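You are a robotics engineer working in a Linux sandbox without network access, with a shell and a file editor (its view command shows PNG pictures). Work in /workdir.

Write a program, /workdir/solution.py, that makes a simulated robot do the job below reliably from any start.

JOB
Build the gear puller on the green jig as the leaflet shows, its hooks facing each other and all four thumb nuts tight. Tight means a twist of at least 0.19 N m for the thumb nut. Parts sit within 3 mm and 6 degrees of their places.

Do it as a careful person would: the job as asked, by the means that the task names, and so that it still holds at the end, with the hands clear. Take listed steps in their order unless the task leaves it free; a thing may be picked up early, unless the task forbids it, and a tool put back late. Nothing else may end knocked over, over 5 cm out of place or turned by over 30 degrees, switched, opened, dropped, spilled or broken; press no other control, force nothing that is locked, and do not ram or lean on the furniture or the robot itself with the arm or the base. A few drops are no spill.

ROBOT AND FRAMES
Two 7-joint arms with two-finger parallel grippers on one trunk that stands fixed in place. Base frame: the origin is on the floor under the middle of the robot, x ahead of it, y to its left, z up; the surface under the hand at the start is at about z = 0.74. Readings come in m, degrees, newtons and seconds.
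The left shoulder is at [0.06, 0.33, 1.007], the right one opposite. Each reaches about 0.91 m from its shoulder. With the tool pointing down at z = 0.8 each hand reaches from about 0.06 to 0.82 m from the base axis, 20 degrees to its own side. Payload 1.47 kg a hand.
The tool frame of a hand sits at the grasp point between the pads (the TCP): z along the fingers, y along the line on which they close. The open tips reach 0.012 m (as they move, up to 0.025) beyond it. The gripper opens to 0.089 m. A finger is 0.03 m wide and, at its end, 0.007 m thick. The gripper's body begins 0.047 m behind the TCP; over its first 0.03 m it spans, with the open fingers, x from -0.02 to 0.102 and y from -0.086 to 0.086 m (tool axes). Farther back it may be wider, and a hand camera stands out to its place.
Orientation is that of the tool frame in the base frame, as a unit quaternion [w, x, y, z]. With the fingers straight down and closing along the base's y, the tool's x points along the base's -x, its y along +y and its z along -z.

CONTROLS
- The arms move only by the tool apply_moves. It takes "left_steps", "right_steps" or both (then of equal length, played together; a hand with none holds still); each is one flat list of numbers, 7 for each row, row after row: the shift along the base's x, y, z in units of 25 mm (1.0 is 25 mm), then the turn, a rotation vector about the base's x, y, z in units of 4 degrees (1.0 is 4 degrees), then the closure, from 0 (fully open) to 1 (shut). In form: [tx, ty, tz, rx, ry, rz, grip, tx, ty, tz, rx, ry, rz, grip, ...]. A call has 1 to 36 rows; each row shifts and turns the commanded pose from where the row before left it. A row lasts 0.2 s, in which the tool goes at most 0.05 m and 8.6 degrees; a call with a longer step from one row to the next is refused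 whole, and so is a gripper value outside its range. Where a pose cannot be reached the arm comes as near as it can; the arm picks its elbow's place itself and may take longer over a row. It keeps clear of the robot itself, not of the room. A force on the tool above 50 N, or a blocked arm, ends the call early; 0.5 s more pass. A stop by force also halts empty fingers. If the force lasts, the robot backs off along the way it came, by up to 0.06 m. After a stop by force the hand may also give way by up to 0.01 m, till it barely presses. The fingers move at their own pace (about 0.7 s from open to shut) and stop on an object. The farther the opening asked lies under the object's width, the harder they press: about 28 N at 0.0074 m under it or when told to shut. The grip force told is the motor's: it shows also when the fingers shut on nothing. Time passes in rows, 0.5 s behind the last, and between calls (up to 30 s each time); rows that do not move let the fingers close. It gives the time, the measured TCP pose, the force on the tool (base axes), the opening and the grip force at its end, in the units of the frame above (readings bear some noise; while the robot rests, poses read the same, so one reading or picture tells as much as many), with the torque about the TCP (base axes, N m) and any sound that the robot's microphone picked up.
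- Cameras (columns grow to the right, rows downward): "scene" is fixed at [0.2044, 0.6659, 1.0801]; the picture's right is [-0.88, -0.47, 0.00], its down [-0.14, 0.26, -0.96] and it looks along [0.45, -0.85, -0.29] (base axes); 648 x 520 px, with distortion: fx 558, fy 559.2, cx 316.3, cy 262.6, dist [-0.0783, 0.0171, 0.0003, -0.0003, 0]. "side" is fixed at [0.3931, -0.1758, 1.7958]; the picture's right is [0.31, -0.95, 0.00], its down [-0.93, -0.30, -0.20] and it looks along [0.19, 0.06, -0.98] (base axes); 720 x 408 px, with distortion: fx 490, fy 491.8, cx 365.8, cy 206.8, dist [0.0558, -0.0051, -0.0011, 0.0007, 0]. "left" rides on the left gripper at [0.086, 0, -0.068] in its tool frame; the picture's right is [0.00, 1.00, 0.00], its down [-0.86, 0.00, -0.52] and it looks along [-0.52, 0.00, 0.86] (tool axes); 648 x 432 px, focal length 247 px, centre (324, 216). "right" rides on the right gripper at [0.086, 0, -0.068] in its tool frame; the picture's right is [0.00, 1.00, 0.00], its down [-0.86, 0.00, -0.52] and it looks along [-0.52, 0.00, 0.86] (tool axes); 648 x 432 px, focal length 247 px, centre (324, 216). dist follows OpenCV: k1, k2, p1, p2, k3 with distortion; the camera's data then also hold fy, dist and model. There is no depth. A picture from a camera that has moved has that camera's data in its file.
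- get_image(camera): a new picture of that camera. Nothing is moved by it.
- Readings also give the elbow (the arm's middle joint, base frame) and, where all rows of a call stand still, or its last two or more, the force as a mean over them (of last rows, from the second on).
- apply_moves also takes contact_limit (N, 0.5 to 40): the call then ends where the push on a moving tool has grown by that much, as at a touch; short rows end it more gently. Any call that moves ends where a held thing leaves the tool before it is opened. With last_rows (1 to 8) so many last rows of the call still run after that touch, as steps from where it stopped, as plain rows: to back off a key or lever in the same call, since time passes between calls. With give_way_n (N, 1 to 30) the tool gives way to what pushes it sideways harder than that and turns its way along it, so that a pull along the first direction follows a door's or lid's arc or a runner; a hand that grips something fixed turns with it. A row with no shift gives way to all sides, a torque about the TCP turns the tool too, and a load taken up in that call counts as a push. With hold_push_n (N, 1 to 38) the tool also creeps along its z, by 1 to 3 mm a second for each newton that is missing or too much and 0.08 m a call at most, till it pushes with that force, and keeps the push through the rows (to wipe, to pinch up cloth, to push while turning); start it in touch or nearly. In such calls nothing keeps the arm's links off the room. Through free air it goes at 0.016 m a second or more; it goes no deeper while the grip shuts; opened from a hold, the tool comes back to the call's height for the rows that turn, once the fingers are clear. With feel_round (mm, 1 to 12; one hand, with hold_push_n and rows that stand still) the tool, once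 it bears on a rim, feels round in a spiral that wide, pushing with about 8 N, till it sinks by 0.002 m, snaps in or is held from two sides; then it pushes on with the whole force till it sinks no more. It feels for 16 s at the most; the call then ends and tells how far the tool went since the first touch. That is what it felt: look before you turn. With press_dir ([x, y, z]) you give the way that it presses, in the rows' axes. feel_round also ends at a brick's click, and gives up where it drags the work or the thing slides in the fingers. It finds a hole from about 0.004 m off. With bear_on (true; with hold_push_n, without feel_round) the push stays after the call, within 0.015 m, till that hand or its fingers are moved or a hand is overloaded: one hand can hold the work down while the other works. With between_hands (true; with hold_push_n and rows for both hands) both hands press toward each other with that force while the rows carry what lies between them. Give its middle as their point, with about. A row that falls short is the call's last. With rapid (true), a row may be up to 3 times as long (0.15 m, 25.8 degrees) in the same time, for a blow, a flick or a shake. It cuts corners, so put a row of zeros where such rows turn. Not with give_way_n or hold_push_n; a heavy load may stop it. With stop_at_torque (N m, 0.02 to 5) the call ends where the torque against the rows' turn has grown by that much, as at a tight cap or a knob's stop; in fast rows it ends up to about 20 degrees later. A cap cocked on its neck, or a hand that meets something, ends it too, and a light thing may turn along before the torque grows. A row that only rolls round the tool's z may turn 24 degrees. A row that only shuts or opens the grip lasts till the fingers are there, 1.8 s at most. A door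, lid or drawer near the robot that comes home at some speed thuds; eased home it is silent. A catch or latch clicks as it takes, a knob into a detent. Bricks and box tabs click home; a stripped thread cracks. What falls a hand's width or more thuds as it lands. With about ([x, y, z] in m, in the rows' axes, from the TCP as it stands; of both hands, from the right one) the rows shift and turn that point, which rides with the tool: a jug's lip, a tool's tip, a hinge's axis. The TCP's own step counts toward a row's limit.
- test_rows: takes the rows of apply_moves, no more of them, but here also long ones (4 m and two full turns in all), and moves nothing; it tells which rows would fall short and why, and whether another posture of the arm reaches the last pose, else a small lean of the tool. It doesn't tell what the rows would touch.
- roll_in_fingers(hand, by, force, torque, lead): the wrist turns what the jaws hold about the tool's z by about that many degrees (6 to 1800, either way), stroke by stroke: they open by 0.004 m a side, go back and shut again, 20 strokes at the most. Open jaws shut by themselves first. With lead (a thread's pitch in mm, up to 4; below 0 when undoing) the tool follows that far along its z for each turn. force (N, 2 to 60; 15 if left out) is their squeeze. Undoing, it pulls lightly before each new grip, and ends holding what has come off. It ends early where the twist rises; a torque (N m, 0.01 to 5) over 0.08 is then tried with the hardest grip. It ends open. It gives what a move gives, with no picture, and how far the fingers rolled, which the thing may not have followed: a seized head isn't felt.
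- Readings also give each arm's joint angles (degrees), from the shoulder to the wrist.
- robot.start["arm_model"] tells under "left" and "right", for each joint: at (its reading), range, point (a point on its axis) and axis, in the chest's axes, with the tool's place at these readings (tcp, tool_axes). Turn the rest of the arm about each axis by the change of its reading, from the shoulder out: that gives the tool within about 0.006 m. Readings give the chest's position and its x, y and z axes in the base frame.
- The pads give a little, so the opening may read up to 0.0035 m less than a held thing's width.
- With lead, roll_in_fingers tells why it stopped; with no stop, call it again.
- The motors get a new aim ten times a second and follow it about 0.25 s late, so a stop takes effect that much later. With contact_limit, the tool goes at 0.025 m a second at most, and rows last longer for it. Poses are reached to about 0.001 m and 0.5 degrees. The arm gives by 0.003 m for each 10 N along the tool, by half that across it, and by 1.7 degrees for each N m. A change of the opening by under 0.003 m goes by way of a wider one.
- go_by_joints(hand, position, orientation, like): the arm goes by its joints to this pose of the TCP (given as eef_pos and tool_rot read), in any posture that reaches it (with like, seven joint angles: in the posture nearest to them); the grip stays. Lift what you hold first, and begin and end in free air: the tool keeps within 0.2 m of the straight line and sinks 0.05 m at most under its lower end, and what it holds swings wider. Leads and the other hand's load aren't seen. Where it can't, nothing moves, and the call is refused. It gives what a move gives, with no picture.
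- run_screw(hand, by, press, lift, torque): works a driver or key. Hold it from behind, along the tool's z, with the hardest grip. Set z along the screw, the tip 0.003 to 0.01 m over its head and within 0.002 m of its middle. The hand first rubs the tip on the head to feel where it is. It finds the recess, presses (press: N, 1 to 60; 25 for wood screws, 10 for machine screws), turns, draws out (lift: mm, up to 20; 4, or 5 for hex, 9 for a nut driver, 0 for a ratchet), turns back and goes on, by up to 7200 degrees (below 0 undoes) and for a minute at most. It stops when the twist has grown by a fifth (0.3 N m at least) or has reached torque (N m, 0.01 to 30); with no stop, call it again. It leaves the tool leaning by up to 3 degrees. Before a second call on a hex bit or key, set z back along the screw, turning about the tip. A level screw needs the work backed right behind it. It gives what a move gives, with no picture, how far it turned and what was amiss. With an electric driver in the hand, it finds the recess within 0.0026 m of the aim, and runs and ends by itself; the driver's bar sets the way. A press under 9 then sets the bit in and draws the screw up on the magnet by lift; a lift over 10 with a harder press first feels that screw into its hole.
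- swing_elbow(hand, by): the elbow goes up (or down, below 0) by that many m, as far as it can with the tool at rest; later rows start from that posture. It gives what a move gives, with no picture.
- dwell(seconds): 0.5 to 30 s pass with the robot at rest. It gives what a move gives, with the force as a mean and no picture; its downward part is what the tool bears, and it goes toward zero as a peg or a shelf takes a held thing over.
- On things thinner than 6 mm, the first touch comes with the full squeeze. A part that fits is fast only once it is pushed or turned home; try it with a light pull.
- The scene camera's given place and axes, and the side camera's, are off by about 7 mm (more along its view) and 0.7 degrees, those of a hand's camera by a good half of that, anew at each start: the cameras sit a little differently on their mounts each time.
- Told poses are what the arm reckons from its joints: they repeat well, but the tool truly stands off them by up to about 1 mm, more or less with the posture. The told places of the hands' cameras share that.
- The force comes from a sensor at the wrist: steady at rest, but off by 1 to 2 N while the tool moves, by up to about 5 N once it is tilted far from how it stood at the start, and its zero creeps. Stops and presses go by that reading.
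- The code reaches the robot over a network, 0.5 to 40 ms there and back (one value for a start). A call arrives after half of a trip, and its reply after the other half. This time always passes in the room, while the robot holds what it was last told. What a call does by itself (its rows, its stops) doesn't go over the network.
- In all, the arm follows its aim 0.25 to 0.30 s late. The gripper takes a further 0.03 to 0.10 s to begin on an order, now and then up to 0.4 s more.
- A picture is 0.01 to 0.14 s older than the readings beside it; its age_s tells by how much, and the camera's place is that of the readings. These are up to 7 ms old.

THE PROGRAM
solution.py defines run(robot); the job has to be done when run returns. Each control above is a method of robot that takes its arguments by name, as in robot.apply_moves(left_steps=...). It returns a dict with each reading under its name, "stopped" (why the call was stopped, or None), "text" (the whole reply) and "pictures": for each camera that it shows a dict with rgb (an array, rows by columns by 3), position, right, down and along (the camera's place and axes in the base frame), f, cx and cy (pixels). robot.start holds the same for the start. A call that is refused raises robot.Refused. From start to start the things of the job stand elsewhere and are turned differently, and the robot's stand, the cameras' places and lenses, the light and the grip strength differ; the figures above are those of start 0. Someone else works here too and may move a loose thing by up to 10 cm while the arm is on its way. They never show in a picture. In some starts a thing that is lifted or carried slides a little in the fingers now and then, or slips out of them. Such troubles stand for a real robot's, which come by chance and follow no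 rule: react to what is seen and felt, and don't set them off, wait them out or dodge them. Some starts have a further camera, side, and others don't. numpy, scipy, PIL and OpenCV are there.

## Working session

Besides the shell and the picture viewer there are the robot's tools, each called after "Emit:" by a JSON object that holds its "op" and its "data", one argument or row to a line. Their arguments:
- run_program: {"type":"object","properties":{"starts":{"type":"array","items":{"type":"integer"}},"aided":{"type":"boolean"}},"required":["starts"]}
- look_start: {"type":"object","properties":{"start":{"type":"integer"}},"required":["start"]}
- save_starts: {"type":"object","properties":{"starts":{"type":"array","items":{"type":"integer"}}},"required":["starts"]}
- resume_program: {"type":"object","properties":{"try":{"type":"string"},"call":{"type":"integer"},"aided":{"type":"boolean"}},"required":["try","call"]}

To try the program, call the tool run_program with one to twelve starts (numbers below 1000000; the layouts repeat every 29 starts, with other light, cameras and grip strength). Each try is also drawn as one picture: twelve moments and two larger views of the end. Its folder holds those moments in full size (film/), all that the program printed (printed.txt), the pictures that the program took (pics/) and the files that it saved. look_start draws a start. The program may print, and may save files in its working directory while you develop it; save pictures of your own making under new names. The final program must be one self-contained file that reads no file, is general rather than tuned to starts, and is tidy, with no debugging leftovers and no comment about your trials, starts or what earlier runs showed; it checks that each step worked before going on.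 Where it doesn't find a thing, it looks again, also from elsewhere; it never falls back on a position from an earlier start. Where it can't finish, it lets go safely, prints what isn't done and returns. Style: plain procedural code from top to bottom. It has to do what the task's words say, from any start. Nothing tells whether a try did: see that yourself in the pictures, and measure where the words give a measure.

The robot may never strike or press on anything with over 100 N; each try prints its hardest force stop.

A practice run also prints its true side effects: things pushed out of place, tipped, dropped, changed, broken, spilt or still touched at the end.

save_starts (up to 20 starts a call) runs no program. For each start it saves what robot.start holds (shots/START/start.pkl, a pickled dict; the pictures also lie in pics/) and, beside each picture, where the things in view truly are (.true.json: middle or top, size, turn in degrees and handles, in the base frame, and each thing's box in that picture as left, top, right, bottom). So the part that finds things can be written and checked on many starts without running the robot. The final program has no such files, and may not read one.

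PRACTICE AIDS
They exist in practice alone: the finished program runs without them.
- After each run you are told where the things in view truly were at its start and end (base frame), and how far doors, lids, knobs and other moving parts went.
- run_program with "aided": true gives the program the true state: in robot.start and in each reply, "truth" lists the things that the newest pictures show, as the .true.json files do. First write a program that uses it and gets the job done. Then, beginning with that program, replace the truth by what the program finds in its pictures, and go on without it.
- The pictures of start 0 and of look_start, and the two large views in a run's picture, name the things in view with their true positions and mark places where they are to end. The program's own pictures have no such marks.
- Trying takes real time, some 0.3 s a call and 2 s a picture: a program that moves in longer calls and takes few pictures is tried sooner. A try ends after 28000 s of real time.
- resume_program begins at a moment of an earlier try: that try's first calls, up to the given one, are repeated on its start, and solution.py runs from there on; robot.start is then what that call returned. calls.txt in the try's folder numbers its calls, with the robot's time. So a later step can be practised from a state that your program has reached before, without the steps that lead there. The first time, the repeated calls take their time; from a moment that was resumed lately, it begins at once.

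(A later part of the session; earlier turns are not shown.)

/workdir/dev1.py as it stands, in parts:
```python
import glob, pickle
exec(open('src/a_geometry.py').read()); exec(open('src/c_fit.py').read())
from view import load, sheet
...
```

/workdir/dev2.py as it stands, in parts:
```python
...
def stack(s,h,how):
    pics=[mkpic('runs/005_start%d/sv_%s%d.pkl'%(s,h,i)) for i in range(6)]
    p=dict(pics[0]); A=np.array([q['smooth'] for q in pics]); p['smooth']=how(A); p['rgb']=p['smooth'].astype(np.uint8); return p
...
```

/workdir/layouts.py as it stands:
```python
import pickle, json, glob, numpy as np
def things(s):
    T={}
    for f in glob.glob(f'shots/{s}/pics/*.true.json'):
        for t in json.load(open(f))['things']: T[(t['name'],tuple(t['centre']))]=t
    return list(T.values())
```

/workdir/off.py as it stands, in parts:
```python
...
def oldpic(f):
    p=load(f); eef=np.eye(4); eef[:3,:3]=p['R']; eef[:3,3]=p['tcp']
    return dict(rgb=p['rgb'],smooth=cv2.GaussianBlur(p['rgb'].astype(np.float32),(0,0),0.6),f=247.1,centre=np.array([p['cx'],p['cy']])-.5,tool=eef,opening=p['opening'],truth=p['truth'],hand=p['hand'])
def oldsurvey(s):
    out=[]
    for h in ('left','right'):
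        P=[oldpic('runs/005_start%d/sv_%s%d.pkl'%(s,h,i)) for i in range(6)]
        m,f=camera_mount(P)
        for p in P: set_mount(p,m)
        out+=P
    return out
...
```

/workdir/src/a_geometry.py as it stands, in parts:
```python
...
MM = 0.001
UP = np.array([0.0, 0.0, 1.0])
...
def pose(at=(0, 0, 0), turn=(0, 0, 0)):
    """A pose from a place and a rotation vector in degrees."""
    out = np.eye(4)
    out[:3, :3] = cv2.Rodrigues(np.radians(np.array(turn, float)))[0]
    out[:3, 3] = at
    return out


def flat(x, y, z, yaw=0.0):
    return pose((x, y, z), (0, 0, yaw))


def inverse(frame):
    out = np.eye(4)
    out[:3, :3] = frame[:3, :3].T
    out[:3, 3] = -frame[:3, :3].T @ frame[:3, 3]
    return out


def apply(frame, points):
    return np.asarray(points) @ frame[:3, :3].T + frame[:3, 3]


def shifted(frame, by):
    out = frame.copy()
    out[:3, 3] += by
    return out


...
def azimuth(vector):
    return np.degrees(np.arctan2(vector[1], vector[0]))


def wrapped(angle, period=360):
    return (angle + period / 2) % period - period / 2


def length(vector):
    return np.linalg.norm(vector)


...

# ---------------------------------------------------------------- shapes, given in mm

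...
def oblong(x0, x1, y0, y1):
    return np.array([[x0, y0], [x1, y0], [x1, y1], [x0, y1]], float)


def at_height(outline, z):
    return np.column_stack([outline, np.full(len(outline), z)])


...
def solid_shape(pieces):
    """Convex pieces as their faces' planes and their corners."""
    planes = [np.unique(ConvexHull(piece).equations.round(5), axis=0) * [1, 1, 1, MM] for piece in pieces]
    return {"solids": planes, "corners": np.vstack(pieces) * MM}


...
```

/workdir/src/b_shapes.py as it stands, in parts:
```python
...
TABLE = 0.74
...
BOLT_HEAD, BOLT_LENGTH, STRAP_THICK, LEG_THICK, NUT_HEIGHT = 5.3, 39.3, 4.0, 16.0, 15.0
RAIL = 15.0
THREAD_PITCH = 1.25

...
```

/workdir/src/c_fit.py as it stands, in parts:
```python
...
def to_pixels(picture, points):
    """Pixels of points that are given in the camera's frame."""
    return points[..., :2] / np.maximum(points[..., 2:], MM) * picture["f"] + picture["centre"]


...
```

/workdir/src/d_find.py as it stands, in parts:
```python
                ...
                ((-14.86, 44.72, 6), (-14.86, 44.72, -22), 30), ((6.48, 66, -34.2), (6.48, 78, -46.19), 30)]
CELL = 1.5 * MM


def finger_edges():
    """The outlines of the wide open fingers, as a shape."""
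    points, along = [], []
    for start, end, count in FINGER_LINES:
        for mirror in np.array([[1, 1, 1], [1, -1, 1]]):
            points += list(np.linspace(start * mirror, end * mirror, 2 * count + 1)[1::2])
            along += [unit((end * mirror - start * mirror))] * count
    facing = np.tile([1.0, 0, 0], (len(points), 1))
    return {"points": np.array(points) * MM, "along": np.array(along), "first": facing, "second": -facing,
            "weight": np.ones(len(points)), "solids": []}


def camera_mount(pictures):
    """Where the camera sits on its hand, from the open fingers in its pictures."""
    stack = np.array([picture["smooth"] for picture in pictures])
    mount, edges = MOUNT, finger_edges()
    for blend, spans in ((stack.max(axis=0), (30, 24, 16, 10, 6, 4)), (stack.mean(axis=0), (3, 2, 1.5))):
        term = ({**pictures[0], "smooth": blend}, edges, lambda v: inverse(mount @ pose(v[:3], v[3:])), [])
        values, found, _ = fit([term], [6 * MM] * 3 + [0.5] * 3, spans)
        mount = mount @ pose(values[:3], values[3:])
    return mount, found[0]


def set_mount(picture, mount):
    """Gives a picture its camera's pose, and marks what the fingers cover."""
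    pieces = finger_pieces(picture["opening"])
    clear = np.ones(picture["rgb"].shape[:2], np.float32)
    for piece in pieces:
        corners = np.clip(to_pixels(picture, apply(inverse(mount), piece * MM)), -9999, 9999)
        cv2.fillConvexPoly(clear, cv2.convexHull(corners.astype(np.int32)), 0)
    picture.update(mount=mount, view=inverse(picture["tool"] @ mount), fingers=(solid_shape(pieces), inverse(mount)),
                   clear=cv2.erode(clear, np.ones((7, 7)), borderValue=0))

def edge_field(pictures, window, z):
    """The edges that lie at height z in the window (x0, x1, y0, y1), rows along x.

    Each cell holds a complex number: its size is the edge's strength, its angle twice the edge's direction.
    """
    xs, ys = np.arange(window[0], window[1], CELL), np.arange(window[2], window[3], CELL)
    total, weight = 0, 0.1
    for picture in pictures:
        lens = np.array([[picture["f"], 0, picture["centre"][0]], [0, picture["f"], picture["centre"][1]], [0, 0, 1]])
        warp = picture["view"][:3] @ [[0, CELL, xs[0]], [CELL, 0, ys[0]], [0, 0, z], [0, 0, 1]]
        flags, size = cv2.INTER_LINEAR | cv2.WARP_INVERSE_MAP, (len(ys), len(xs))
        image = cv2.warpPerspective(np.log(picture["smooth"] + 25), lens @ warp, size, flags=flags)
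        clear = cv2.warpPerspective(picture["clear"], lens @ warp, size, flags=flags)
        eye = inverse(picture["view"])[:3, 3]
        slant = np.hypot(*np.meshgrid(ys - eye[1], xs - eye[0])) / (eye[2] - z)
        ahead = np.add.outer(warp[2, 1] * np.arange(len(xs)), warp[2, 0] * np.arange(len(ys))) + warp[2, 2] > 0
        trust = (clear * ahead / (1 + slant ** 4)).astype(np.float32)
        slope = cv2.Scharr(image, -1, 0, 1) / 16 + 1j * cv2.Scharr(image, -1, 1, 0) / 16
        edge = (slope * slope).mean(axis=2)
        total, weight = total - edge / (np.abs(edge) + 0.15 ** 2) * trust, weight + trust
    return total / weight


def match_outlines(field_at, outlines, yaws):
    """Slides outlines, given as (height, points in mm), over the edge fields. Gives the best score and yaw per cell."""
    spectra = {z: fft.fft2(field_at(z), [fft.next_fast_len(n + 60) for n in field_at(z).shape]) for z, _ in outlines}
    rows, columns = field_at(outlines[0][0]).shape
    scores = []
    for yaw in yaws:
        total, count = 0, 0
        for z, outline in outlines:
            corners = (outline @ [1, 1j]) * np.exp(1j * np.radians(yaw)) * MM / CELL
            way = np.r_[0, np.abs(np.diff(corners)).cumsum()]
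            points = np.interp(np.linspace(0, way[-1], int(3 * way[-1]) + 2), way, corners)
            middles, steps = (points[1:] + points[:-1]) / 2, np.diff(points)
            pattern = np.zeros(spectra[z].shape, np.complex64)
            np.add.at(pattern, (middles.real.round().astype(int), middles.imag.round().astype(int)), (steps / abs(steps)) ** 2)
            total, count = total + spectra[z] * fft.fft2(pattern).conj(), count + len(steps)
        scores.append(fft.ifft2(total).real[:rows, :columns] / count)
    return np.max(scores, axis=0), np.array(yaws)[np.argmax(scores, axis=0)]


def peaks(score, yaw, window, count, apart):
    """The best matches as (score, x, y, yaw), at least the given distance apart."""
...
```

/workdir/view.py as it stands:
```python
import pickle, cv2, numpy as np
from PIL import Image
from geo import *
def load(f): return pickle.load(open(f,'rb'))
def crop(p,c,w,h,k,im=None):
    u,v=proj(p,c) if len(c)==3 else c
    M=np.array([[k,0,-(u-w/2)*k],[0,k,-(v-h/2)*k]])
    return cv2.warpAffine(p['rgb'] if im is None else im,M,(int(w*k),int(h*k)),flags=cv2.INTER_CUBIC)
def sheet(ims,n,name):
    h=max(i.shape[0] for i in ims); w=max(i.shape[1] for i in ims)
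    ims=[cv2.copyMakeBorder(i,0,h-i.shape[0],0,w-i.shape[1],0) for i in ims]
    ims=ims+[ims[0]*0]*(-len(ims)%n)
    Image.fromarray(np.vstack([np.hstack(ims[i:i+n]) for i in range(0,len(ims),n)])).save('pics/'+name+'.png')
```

```bash
cd /workdir; python3 - <<'E'
s=open('src/d_find.py').read()
i=s.index('def edge_field'); j=s.index('def match_outlines')
s=s[:i]+'''def grid(window):
    """The x and y of the cells in a window (x0, x1, y0, y1), rows along x."""
    return np.meshgrid(np.arange(window[0], window[1], CELL), np.arange(window[2], window[3], CELL), indexing="ij")


def from_above(picture, image, window, z):
    """An image in the picture's pixels, laid out on the window's cells at height z."""
    lens = np.array([[picture["f"], 0, picture["centre"][0]], [0, picture["f"], picture["centre"][1]], [0, 0, 1]])
    warp = lens @ picture["view"][:3] @ [[0, CELL, window[0]], [CELL, 0, window[2]], [0, 0, z], [0, 0, 1]]
    return cv2.warpPerspective(image, warp, grid(window)[0].shape[::-1], flags=cv2.INTER_LINEAR | cv2.WARP_INVERSE_MAP)


def slants(picture, window, z):
    """For each cell, how far it lies aside of the camera for each metre below it, as x + iy."""
    (x, y), eye = grid(window), inverse(picture["view"])[:3, 3]
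    return ((x - eye[0] + 1j * (y - eye[1])) / (eye[2] - z) + 1e-9).astype(np.complex64)


def view_trust(picture, window, z):
    slant, along = slants(picture, window, z), picture["view"][2, :3]
    ahead = slant.real * along[0] + slant.imag * along[1] > along[2]
    return from_above(picture, picture["clear"], window, z) * ahead / (1 + np.abs(slant) ** 4)


def edges_of(image, rows_first, contrast):
    """Edges as complex numbers: the size is the strength, the angle twice the direction."""
    down, right = cv2.Scharr(image, -1, 0, 1) / 16, cv2.Scharr(image, -1, 1, 0) / 16
    edge = ((down + 1j * right if rows_first else right + 1j * down) ** 2).mean(axis=2)
    return -edge / (np.abs(edge) + contrast ** 2)


def edge_field(pictures, window, z):
    """The edges that lie at height z, as all the pictures show them together."""
    total, weight = 0, 0.1
    for picture in pictures:
        trust = view_trust(picture, window, z)
        total += trust * edges_of(from_above(picture, np.log(picture["smooth"] + 25), window, z), True, 0.15)
        weight += trust
    return total / weight


def shank_field(pictures, window, floor):
    """How well the two sides of an upright bolt show over each cell."""
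    total, weight = 0, 0.1
    for picture in pictures:
        plumb, (v, u) = to_pixels(picture, -picture["view"][:3, 2]), np.indices(picture["clear"].shape)
        ray = np.exp(-2j * np.arctan2(v - plumb[1], u - plumb[0]))
        upright = (edges_of(np.log(picture["smooth"] + 25), False, 0.1) * ray).real.astype(np.float32)
        sides = sum(from_above(picture, upright, window, floor + z * MM) for z in range(8, 37, 4)) / 8
        slant, (rows, columns) = slants(picture, window, floor), np.indices(sides.shape, np.float32)
        aside = 1j * slant / np.abs(slant) * np.float32(MM / CELL)
        left, right = (cv2.remap(sides, columns + off * aside.imag, rows + off * aside.real, cv2.INTER_LINEAR) for off in (4, -4))
        trust = view_trust(picture, window, floor + 20 * MM) / (1 + (0.2 / np.maximum(np.abs(slant), 0.01)) ** 2)
        total += trust * (np.minimum(left, right) / 2 + (left + right) / 4)
        weight += trust
    return total / weight


'''+s[j:]
s+='''

def best_views(pictures, point, count=4):
    """The pictures that show this point, the nearest first."""
    views = []
    for picture in pictures:
        seen = apply(picture["view"], point)
        u, v = to_pixels(picture, seen).astype(int)
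        if 0 <= v < len(picture["clear"]) and 0 <= u < len(picture["clear"].T) and picture["clear"][v, u]:
            views.append((length(seen), len(views), picture))
    return [picture for _, _, picture in sorted(views)[:count]]


def fit_resting(pictures, kind, place, spans=(4, 2, 1.5), others=()):
    """Slides and turns a thing about the upright until it lies on its edges. Gives its pose and the share found."""
    middle = apply(place, SHAPES[kind]["corners"].mean(axis=0))

    def moved(values):
        return pose(middle) @ flat(values[0], values[1], 0, values[2]) @ pose(-middle) @ place

    terms = [(picture, SHAPES[kind], lambda v, view=picture["view"]: view @ moved(v),
              [picture["fingers"]] + [(shape, picture["view"] @ frame) for shape, frame in others])
             for picture in pictures]
    values, found, _ = fit(terms, [4 * MM, 4 * MM, 15 if kind == "bolt" else 5], spans)
    return moved(values), found.mean() if len(found) else 0.0


def colour_of(pictures, place, points):
    """The colour at these points of a thing, as a share of the table's colour."""
    shares = []
    for picture in pictures:
        pixels = to_pixels(picture, apply(picture["view"] @ place, points * MM)).astype(np.float32)[None]
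        colour = cv2.remap(picture["smooth"], pixels, None, cv2.INTER_LINEAR, borderMode=cv2.BORDER_REPLICATE)[0]
        shares.append((np.median(colour, axis=0) + 3) / (np.median(picture["smooth"][:200:8, ::8], axis=(0, 1)) + 3))
    return np.median(shares, axis=0)


def search(pictures, window, kind, way, floor, count, others=()):
    """Looks for a kind of thing that lies in the given way on a floor. Gives (score, pose), the best first."""
    fields = {z: edge_field(pictures, window, floor + z * MM) for z in {z for z, _ in way["outlines"]}}
    score, yaw = match_outlines(fields, way["outlines"], way["yaws"])
    if way.get("shank"):
        score = np.sqrt(np.maximum(score, 0) * np.maximum(shank_field(pictures, window, floor), 0))
    out = []
    for match, x, y, angle in peaks(score, yaw, window, count, 15 * MM):
        views = best_views(pictures, (x, y, floor + 0.01))
        if views and match > 0.08:
            tries = [fit_resting(views, kind, flat(x, y, floor, angle + more) @ way["rest"], others=others)
                     for more in way.get("also", [0])]
            place, found = max(tries, key=lambda item: item[1])
            out.append((match, found, colour_of(views, place, SKIN[kind]), place))
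    return out
'''
s=s.replace("def match_outlines(field_at, outlines, yaws):","def match_outlines(fields, outlines, yaws):")
s=s.replace('''    spectra = {z: fft.fft2(field_at(z), [fft.next_fast_len(n + 60) for n in field_at(z).shape]) for z, _ in outlines}
    rows, columns = field_at(outlines[0][0]).shape
''','''    rows, columns = fields[outlines[0][0]].shape
    size = [fft.next_fast_len(cells + 150) for cells in (rows, columns)]
    spectra = {z: fft.fft2(field, size) for z, field in fields.items()}
''').replace("np.zeros(spectra[z].shape, np.complex64)","np.zeros(size, np.complex64)")
s=s.replace('''        total, count = 0, 0
        for z, outline in outlines:''','''        patterns, count = {z: np.zeros(size, np.complex64) for z in fields}, 0
        for z, outline in outlines:''').replace('''            pattern = np.zeros(size, np.complex64)
            np.add.at(pattern, (middles.real.round().astype(int), middles.imag.round().astype(int)), (steps / abs(steps)) ** 2)
            total, count = total + spectra[z] * fft.fft2(pattern).conj(), count + len(steps)
''','''            cells = middles.real.round().astype(int), middles.imag.round().astype(int)
            np.add.at(patterns[z], cells, (steps / abs(steps)) ** 2)
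            count += len(steps)
        total = sum(spectra[z] * fft.fft2(patterns[z]).conj() for z in fields)
''')
s=s.replace('''CELL = 1.5 * MM
''','''CELL = 1.5 * MM


def loop(outline):
    return np.vstack([outline, outline[:1]])


def leg_way(hook):
    outline = np.vstack([arc(9.3, count=13, start=-90, span=180), [[-85, 5.3], [-92.2, 19.3], [-94.6, 19.0], [-96.6, -1.8],
                                                                   [-91.6, -5.4], [-85, -5.3]]])
    return {"rest": flat(0.044, 0, 0), "yaws": range(0, 360, 4),
            "outlines": [(15.5, loop(shape * [1, hook] + [44, 0])) for shape in (outline, arc(4.8))]}


# How each kind of thing stands: its pose over a point of the floor, its outlines at their heights, its possible turns.
STANDING = {
    "bolt": {"rest": np.eye(4), "yaws": [0], "also": (0, 20, 40), "shank": True,
             "outlines": [(4, loop(arc(7))), (39, loop(arc(3.4)))]},
    "nut": {"rest": np.eye(4), "yaws": [0], "outlines": [(15, loop(arc(11.5))), (15, loop(arc(4.2))), (15, loop(arc(4.2)))]},
    "strap": {"rest": np.eye(4), "yaws": range(0, 180, 5),
              "outlines": [(3, loop(outline)) for outline in (STRAP_OUTLINE, arc(4.7, 27.5), arc(4.7, -27.5))]},
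    "yoke": {"rest": np.eye(4), "yaws": range(0, 180, 4), "also": (0, 180),
             "outlines": [(15.5, loop(outline)) for outline in (YOKE_OUTLINE, arc(4.8, 0, 32), arc(4.8, 0, -32))]
             + [(8, np.array([[x * 15, y], [x * 55, y]])) for x in (1, -1) for y in (5.2, -5.2)]},
    "left leg": leg_way(-1),
    "right leg": leg_way(1),
    "jig": {"rest": flat(0, 0, JIG_TOP - TABLE), "yaws": range(-42, 43, 3),
            "outlines": [(12, loop(oblong(-86, 86, -84, 84)))]},
}
SKIN = {"bolt": at_height(arc(1.5, count=6), 38), "nut": at_height(arc(8, count=12), 15),
        "strap": at_height(oblong(-15, 15, -4, 4), 4), "yoke": at_height(oblong(-6, 6, -18, 18), 16),
        "left leg": at_height(oblong(-70, -20, -2, 2), 16), "right leg": at_height(oblong(-70, -20, -2, 2), 16),
        "jig": at_height(arc(78, count=12), 0)}
''')
open('src/d_find.py','w').write(s)
E
cat >> off.py <<'E'
NAMES={'puller bolt':'bolt','thumb nut':'nut','link strap':'strap','red puller yoke':'yoke'}
def true_parts(T):
    out=[]
    for t in T:
        k=NAMES.get(t['name']); x,y,_=t['centre']; z=t['foot_top_z'][0]
        if t['name']=='puller leg':
            hook=1 if t['tilt']<90 else -1
            out.append(('right leg' if hook>0 else 'left leg',flat(x,y,z,t['yaw']+90*hook)@flat(.0437,-.005*hook,0)))
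        elif k: out.append((k,flat(x,y,z,t['yaw']+(90 if k=='yoke' else 0))))
    return out
E
cat > /tmp/v.py <<'E'
exec(open('off.py').read())
W=(.24,.95,-.56,.54)
for s in map(int,sys.argv[1:]):
    P=oldsurvey(s); T=true_parts(things(s))
    for kind,n in (('jig',2),('bolt',14),('nut',8),('strap',6),('yoke',2),('left leg',3),('right leg',3)):
        t=time.time(); R=search(P,W,kind,STANDING[kind],.755 if kind=='strap' else .74,n); t=time.time()-t
        good=[];bad=[]
        for m,f,c,pl in R:
            d=[(np.hypot(*(pl-q)[:2,3]),wrapped(azimuth(pl[:,0])-azimuth(q[:,0]),dict(bolt=60,nut=1,strap=180).get(kind,360))) for k,q in T if k==kind] or [(1,0)]
            d=min(d)
            if d[0]<.005: good.append('%.2f/%.2f(%.1f,%d)'%(m,f,d[0]*1000,d[1]))
            else: bad.append((m*f,'%.2f/%.2f@%.2f,%.2f'%(m,f,*pl[:2,3])))
        print(s,kind,'%.0fs'%t,*good,'| F',*[b for _,b in sorted(bad)[::-1][:3]],flush=True)
E
(python3 /tmp/v.py 0 1 3 9 > /tmp/o1 2>&1 & python3 /tmp/v.py 13 14 16 25 > /tmp/o2 2>&1; wait; cat /tmp/o1 /tmp/o2)
```

```text
0 jig 1s | F 0.71/0.67@0.58,-0.17 0.37/0.23@0.62,-0.17
0 bolt 2s 0.37/0.58(0.4,-3) 0.36/0.50(0.3,-4) 0.34/0.60(0.6,1) 0.31/0.52(0.7,-4) | F 0.28/0.39@0.84,0.47 0.29/0.30@0.82,0.52 0.24/0.27@0.88,-0.10
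0 nut 1s 0.77/0.58(0.6,0) 0.76/0.61(0.6,0) 0.74/0.65(0.2,0) 0.72/0.51(0.5,0) | F 0.53/0.36@0.78,-0.45 0.47/0.31@0.78,-0.19 0.49/0.28@0.81,0.16
0 strap 2s 0.63/0.48(0.2,0) 0.61/0.45(1.0,0) 0.60/0.48(0.7,0) 0.51/0.46(0.8,0) | F 0.51/0.40@0.75,-0.46 0.46/0.41@0.83,0.43
0 yoke 2s 0.78/0.50(1.7,0) | F 0.29/0.21@0.75,-0.46
0 left leg 2s 0.66/0.58(1.1,0) | F 0.61/0.62@0.78,-0.45 0.42/0.35@0.77,-0.46
0 right leg 2s 0.72/0.75(0.6,0) | F 0.56/0.48@0.78,-0.19 0.43/0.31@0.77,-0.46
1 jig 1s | F 0.69/0.51@0.57,-0.01 0.36/0.19@0.62,-0.01
1 bolt 3s 0.41/0.52(1.8,-1) 0.37/0.50(1.3,1) 0.34/0.39(1.3,12) 0.30/0.47(0.9,-2) | F 0.24/0.34@0.83,0.52 0.20/0.30@0.84,0.54 0.24/0.24@0.74,0.03
1 nut 1s 0.76/0.53(0.6,0) 0.72/0.45(0.6,0) 0.64/0.38(1.5,0) 0.62/0.50(0.6,0) | F 0.61/0.37@0.60,0.45 0.50/0.27@0.37,0.04 0.51/0.25@0.65,0.45
1 strap 1s 0.63/0.43(0.9,0) 0.59/0.67(1.8,0) 0.56/0.39(0.4,0) 0.54/0.58(2.0,0) | F 0.54/0.44@0.74,-0.02 0.45/0.28@0.35,0.04
1 yoke 2s 0.77/0.51(0.7,0) | F 0.31/0.12@0.58,-0.51
1 left leg 2s 0.59/0.51(0.7,0) | F 0.46/0.41@0.74,-0.04 0.36/0.19@0.73,0.27
1 right leg 2s 0.55/0.46(1.9,0) | F 0.52/0.45@0.67,-0.17 0.37/0.18@0.58,-0.16
3 jig 1s | F 0.73/0.64@0.62,-0.06 0.42/0.29@0.67,-0.06
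3 bolt 2s 0.42/0.67(0.3,-2) 0.42/0.60(0.9,-3) 0.39/0.71(0.5,0) | F 0.30/0.33@0.77,0.04 0.29/0.31@0.75,-0.04 0.27/0.33@0.76,-0.01
3 nut 1s 0.79/0.69(0.4,0) 0.79/0.76(0.3,0) 0.78/0.66(0.2,0) 0.75/0.60(1.0,0) | F 0.54/0.38@0.75,-0.24 0.53/0.37@0.70,-0.34 0.55/0.34@0.73,0.02
3 strap 1s 0.67/0.62(0.7,0) 0.65/0.57(0.3,0) 0.62/0.51(0.6,0) 0.61/0.58(0.9,0) | F 0.47/0.30@0.77,0.01 0.42/0.25@0.72,-0.23
3 yoke 2s 0.80/0.74(1.4,0) | F 0.28/0.20@0.58,0.03
3 left leg 2s 0.68/0.69(1.0,0) | F 0.57/0.61@0.71,-0.35 0.40/0.41@0.74,-0.24
3 right leg 3s 0.67/0.72(0.6,0) | F 0.58/0.56@0.75,-0.24 0.38/0.23@0.58,0.19
9 jig 1s | F 0.74/0.54@0.57,-0.06 0.37/0.20@0.62,-0.06
9 bolt 3s 0.38/0.55(0.8,2) 0.37/0.48(0.1,3) 0.34/0.59(0.3,0) 0.30/0.48(0.6,1) | F 0.31/0.41@0.85,-0.03 0.25/0.39@0.59,0.49 0.28/0.27@0.74,-0.27
9 nut 1s 0.79/0.70(0.4,0) 0.78/0.65(0.4,0) 0.78/0.59(0.5,0) 0.76/0.58(0.2,0) | F 0.53/0.34@0.64,-0.17 0.58/0.25@0.65,0.10 0.57/0.25@0.64,0.04
9 strap 1s 0.62/0.60(0.7,0) 0.61/0.56(0.1,0) 0.55/0.51(0.1,0) 0.53/0.47(0.2,0) | F 0.51/0.39@0.74,-0.22 0.43/0.26@0.61,-0.17
9 yoke 3s 0.77/0.58(0.5,0) | F 0.32/0.17@0.65,0.08
9 left leg 2s 0.67/0.52(1.1,0) | F 0.51/0.38@0.74,-0.19 0.39/0.23@0.76,0.19
9 right leg 2s 0.61/0.54(1.1,0) | F 0.54/0.44@0.64,-0.17 0.39/0.22@0.76,0.19
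13 jig 1s | F 0.66/0.55@0.57,-0.16 0.35/0.17@0.62,-0.16
13 bolt 2s 0.36/0.45(0.1,1) 0.33/0.56(1.2,3) 0.32/0.38(0.6,8) 0.21/0.35(2.2,12) | F 0.28/0.39@0.84,0.47 0.27/0.28@0.82,0.52 0.22/0.29@0.84,0.43
13 nut 1s 0.80/0.67(1.3,0) 0.78/0.68(1.2,0) 0.73/0.51(0.6,0) 0.71/0.51(1.3,0) | F 0.47/0.37@0.77,-0.32 0.48/0.29@0.63,0.01 0.48/0.28@0.61,-0.05
13 strap 1s 0.57/0.42(0.1,0) 0.57/0.44(0.7,0) 0.55/0.41(0.2,0) 0.52/0.39(0.6,0) | F 0.47/0.40@0.83,0.43 0.46/0.41@0.83,0.40
13 yoke 2s 0.75/0.45(0.7,0) | F 0.28/0.15@0.63,-0.01
13 left leg 2s 0.63/0.58(1.4,0) | F 0.55/0.38@0.74,-0.20 0.40/0.38@0.76,-0.32
13 right leg 2s 0.64/0.47(0.5,0) | F 0.53/0.47@0.77,-0.32 0.40/0.37@0.74,-0.18
14 jig 1s | F 0.65/0.43@0.63,0.04 0.36/0.21@0.67,0.04
14 bolt 3s 0.45/0.52(1.7,0) 0.35/0.46(2.9,0) 0.34/0.58(0.7,3) 0.31/0.55(0.9,6) | F 0.24/0.29@0.48,0.23 0.19/0.30@0.58,0.04 0.20/0.25@0.58,0.01
14 nut 1s 0.81/0.78(1.3,0) 0.80/0.60(0.8,0) 0.75/0.51(0.7,0) 0.74/0.61(1.7,0) | F 0.54/0.34@0.49,0.20 0.56/0.31@0.62,0.44 0.58/0.29@0.59,0.50
14 strap 1s 0.64/0.66(1.1,0) 0.63/0.53(0.1,0) 0.59/0.44(1.4,0) 0.55/0.56(1.5,0) | F 0.45/0.34@0.75,-0.16 0.43/0.31@0.56,-0.54
14 yoke 2s 0.79/0.60(0.7,0) | F 0.32/0.13@0.68,-0.46
14 left leg 2s 0.67/0.65(1.0,0) | F 0.49/0.43@0.70,-0.10 0.38/0.26@0.73,0.22
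14 right leg 2s 0.59/0.52(2.1,0) | F 0.58/0.51@0.77,-0.15 0.38/0.26@0.73,0.16
16 jig 1s | F 0.71/0.54@0.58,0.09 0.35/0.27@0.58,0.10
16 bolt 2s 0.44/0.63(0.1,1) 0.41/0.66(0.4,2) 0.38/0.64(0.5,-3) 0.34/0.56(0.8,0) | F 0.29/0.34@0.74,0.37 0.26/0.27@0.74,0.38 0.20/0.22@0.73,0.41
16 nut 1s 0.81/0.63(0.7,0) 0.78/0.71(0.2,0) 0.77/0.66(0.7,0) 0.69/0.48(0.7,0) | F 0.53/0.36@0.57,0.49 0.53/0.35@0.46,0.01 0.55/0.28@0.66,0.28
16 strap 1s 0.60/0.64(0.4,0) 0.57/0.64(0.5,0) 0.52/0.60(0.4,0) 0.51/0.54(0.4,0) | F 0.49/0.34@0.64,-0.54 0.47/0.31@0.62,-0.53
16 yoke 2s 0.80/0.67(1.8,0) | F 0.29/0.21@0.65,0.27
16 left leg 2s 0.62/0.49(0.9,0) | F 0.61/0.53@0.47,0.01 0.50/0.26@0.67,-0.54
16 right leg 3s 0.72/0.62(0.5,0) | F 0.54/0.38@0.76,0.06 0.48/0.20@0.58,-0.53
25 jig 1s | F 0.77/0.66@0.67,-0.07 0.42/0.28@0.71,-0.07
25 bolt 3s 0.43/0.62(0.2,-1) 0.39/0.68(0.2,2) 0.39/0.61(0.2,2) 0.35/0.48(0.5,-1) | F 0.20/0.31@0.27,0.25 0.17/0.27@0.75,0.40 0.17/0.25@0.69,0.48
25 nut 1s 0.80/0.60(0.6,0) 0.78/0.68(0.6,0) 0.77/0.66(0.7,0) 0.72/0.53(0.7,0) | F 0.60/0.28@0.79,0.10 0.50/0.32@0.66,-0.39 0.51/0.30@0.79,-0.23
25 strap 1s 0.63/0.62(0.3,0) 0.61/0.57(0.4,0) 0.61/0.65(0.4,0) 0.56/0.60(0.4,0) | F 0.50/0.37@0.64,-0.41 0.47/0.32@0.76,-0.24
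25 yoke 2s 0.71/0.67(0.7,0) | F 0.33/0.17@0.79,0.09
25 left leg 2s 0.73/0.53(0.9,0) | F 0.60/0.64@0.66,-0.39 0.39/0.42@0.65,-0.41
25 right leg 2s 0.71/0.72(1.4,0) | F 0.62/0.43@0.79,-0.23 0.39/0.32@0.75,0.18
```

```bash
cd /workdir
python3 - <<'E'
s=open('src/a_geometry.py').read()
s=s.replace('''return {"solids": planes, "corners": np.vstack(pieces) * MM}''','''return {"solids": planes, "pieces": [piece * MM for piece in pieces], "corners": np.vstack(pieces) * MM}''')
s=s.replace('''# ---------------------------------------------------------------- shapes, given in mm''','''def raised(frame, by):
    return shifted(frame, UP * by)


# ---------------------------------------------------------------- shapes, given in mm''')
open('src/a_geometry.py','w').write(s)
s=open('src/d_find.py').read()
i=s.index('def search(')
s=s[:i]+'''def colour_fits(kind, colour):
    red, green, blue = colour
    if kind == "nut":
        return blue < 0.6 * red and green > 0.55 * red
    if kind == "yoke":
        return green < 0.6 * red
    return blue > 0.6 * red and (colour.mean() < 0.8 or "leg" not in kind)


def search(pictures, window, kind, way, floor, count):
    """Looks for a kind of thing that lies in the given way on a floor. Gives what may be one, the best first."""
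    fields = {z: edge_field(pictures, window, floor + z * MM) for z in {z for z, _ in way["outlines"]}}
    score, yaw = match_outlines(fields, way["outlines"], way["yaws"])
    if way.get("shank"):
        score = np.sqrt(np.maximum(score, 0) * np.maximum(shank_field(pictures, window, floor), 0)) * 1.7
    out = []
    for match, x, y, angle in peaks(score, yaw, window, count, 15 * MM):
        views = best_views(pictures, (x, y, floor + 0.01))
        if views and match > 0.15:
            tries = [fit_resting(views, kind, flat(x, y, floor, angle + more) @ way["rest"]) for more in way.get("also", [0])]
            place, found = max(tries, key=lambda item: item[1])
            if kind == "jig" or colour_fits(kind, colour_of(views, place, SKIN[kind])):
                out.append({"kind": kind, "pose": place, "score": np.sqrt(match * found)})
    return sorted(out, key=lambda thing: -thing["score"])


def leaflet_foot(pictures, jig):
    """The middle of the leaflet's foot: the long straight edge on the table behind the jig."""
    window = (jig[0, 3] + 0.14, jig[0, 3] + 0.34, jig[1, 3] - 0.45, jig[1, 3] + 0.45)
    line = np.array([[0, -LEAFLET_WIDTH / 2], [0, LEAFLET_WIDTH / 2]]) / MM
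    score, yaw = match_outlines({0: edge_field(pictures, window, TABLE)}, [(0, line)], [0])
    return np.array(peaks(score, yaw, window, 1, CELL)[0][1:3])
'''
open('src/d_find.py','w').write(s)
s=open('src/b_shapes.py').read()
s=s.replace("RAIL = 15.0\n","RAIL_TOP = 0.755\nLEAFLET_WIDTH, LEAFLET_SLOPE = 0.43, 3.0\n")
open('src/b_shapes.py','w').write(s)
E
cat > /tmp/v.py <<'E'
exec(open('off.py').read())
for s in (0,1,3,9,13,14,16,25):
    P=oldsurvey(s); j=search(P,(.3,.9,-.4,.4),'jig',STANDING['jig'],.74,1)[0]['pose']; print(s,j[:2,3]*1000,round(azimuth(j[:,0]),2),leaflet_foot(P,j)*1000)
    if s==0:
        f=leaflet_foot(P,j); ims=[]
        for slope in (2,2.5,3,4):
            a,h=np.meshgrid(np.arange(.26,-.26,-.0012),np.arange(.08,-.01,-.0012)); o=[]
            for p in (P[8],P[9]):
                uv=to_pixels(p,apply(p['view'],np.stack([f[0]+h/slope,f[1]+a,.74+h],-1))).astype(np.float32); o.append(cv2.remap(p['rgb'],uv,None,1)//2)
            ims.append(cv2.resize(o[0]+o[1],None,fx=2,fy=2))
        # rest, rectified at the rail top
        T=[t for t in things(0) if t['name']=='strap rest'][0]
        a,b=np.meshgrid(np.arange(-.108,.108,.00025),np.arange(.04,-.04,-.00025)); F=flat(*T['centre'][:2],.755,T['yaw'])
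        for n in ('strap3','strap4'):
            p=oldpic('runs/004_start0/%s.pkl'%n); set_mount(p,P[0]['mount'])
            im=cv2.remap(p['rgb'],to_pixels(p,apply(p['view']@F,np.stack([a,b,a*0],-1))).astype(np.float32),None,2); im[::40,::4]=255
            ims.append(im)
        sheet([np.vstack(ims[:2]),np.vstack(ims[2:4])]+ims[4:],2,'m')
E
python3 /tmp/v.py
```

```text
0 [ 575.16 -165.21] -0.03 [ 836.66 -102.21]
1 [574.77 -14.45] 0.05 [839.27 -14.45]
3 [624.69 -64.56] -0.02 [ 871.19 -139.56]
9 [574.79 -64.88] -0.02 [ 818.29 -147.38]
13 [ 574.48 -164.64] -0.25 [ 814.98 -184.14]
14 [625.32  36.35] -0.37 [886.82  43.85]
16 [575.36  85.38] -0.13 [832.36 190.38]
25 [674.88 -65.05] -0.05 [ 903.38 -101.05]
```

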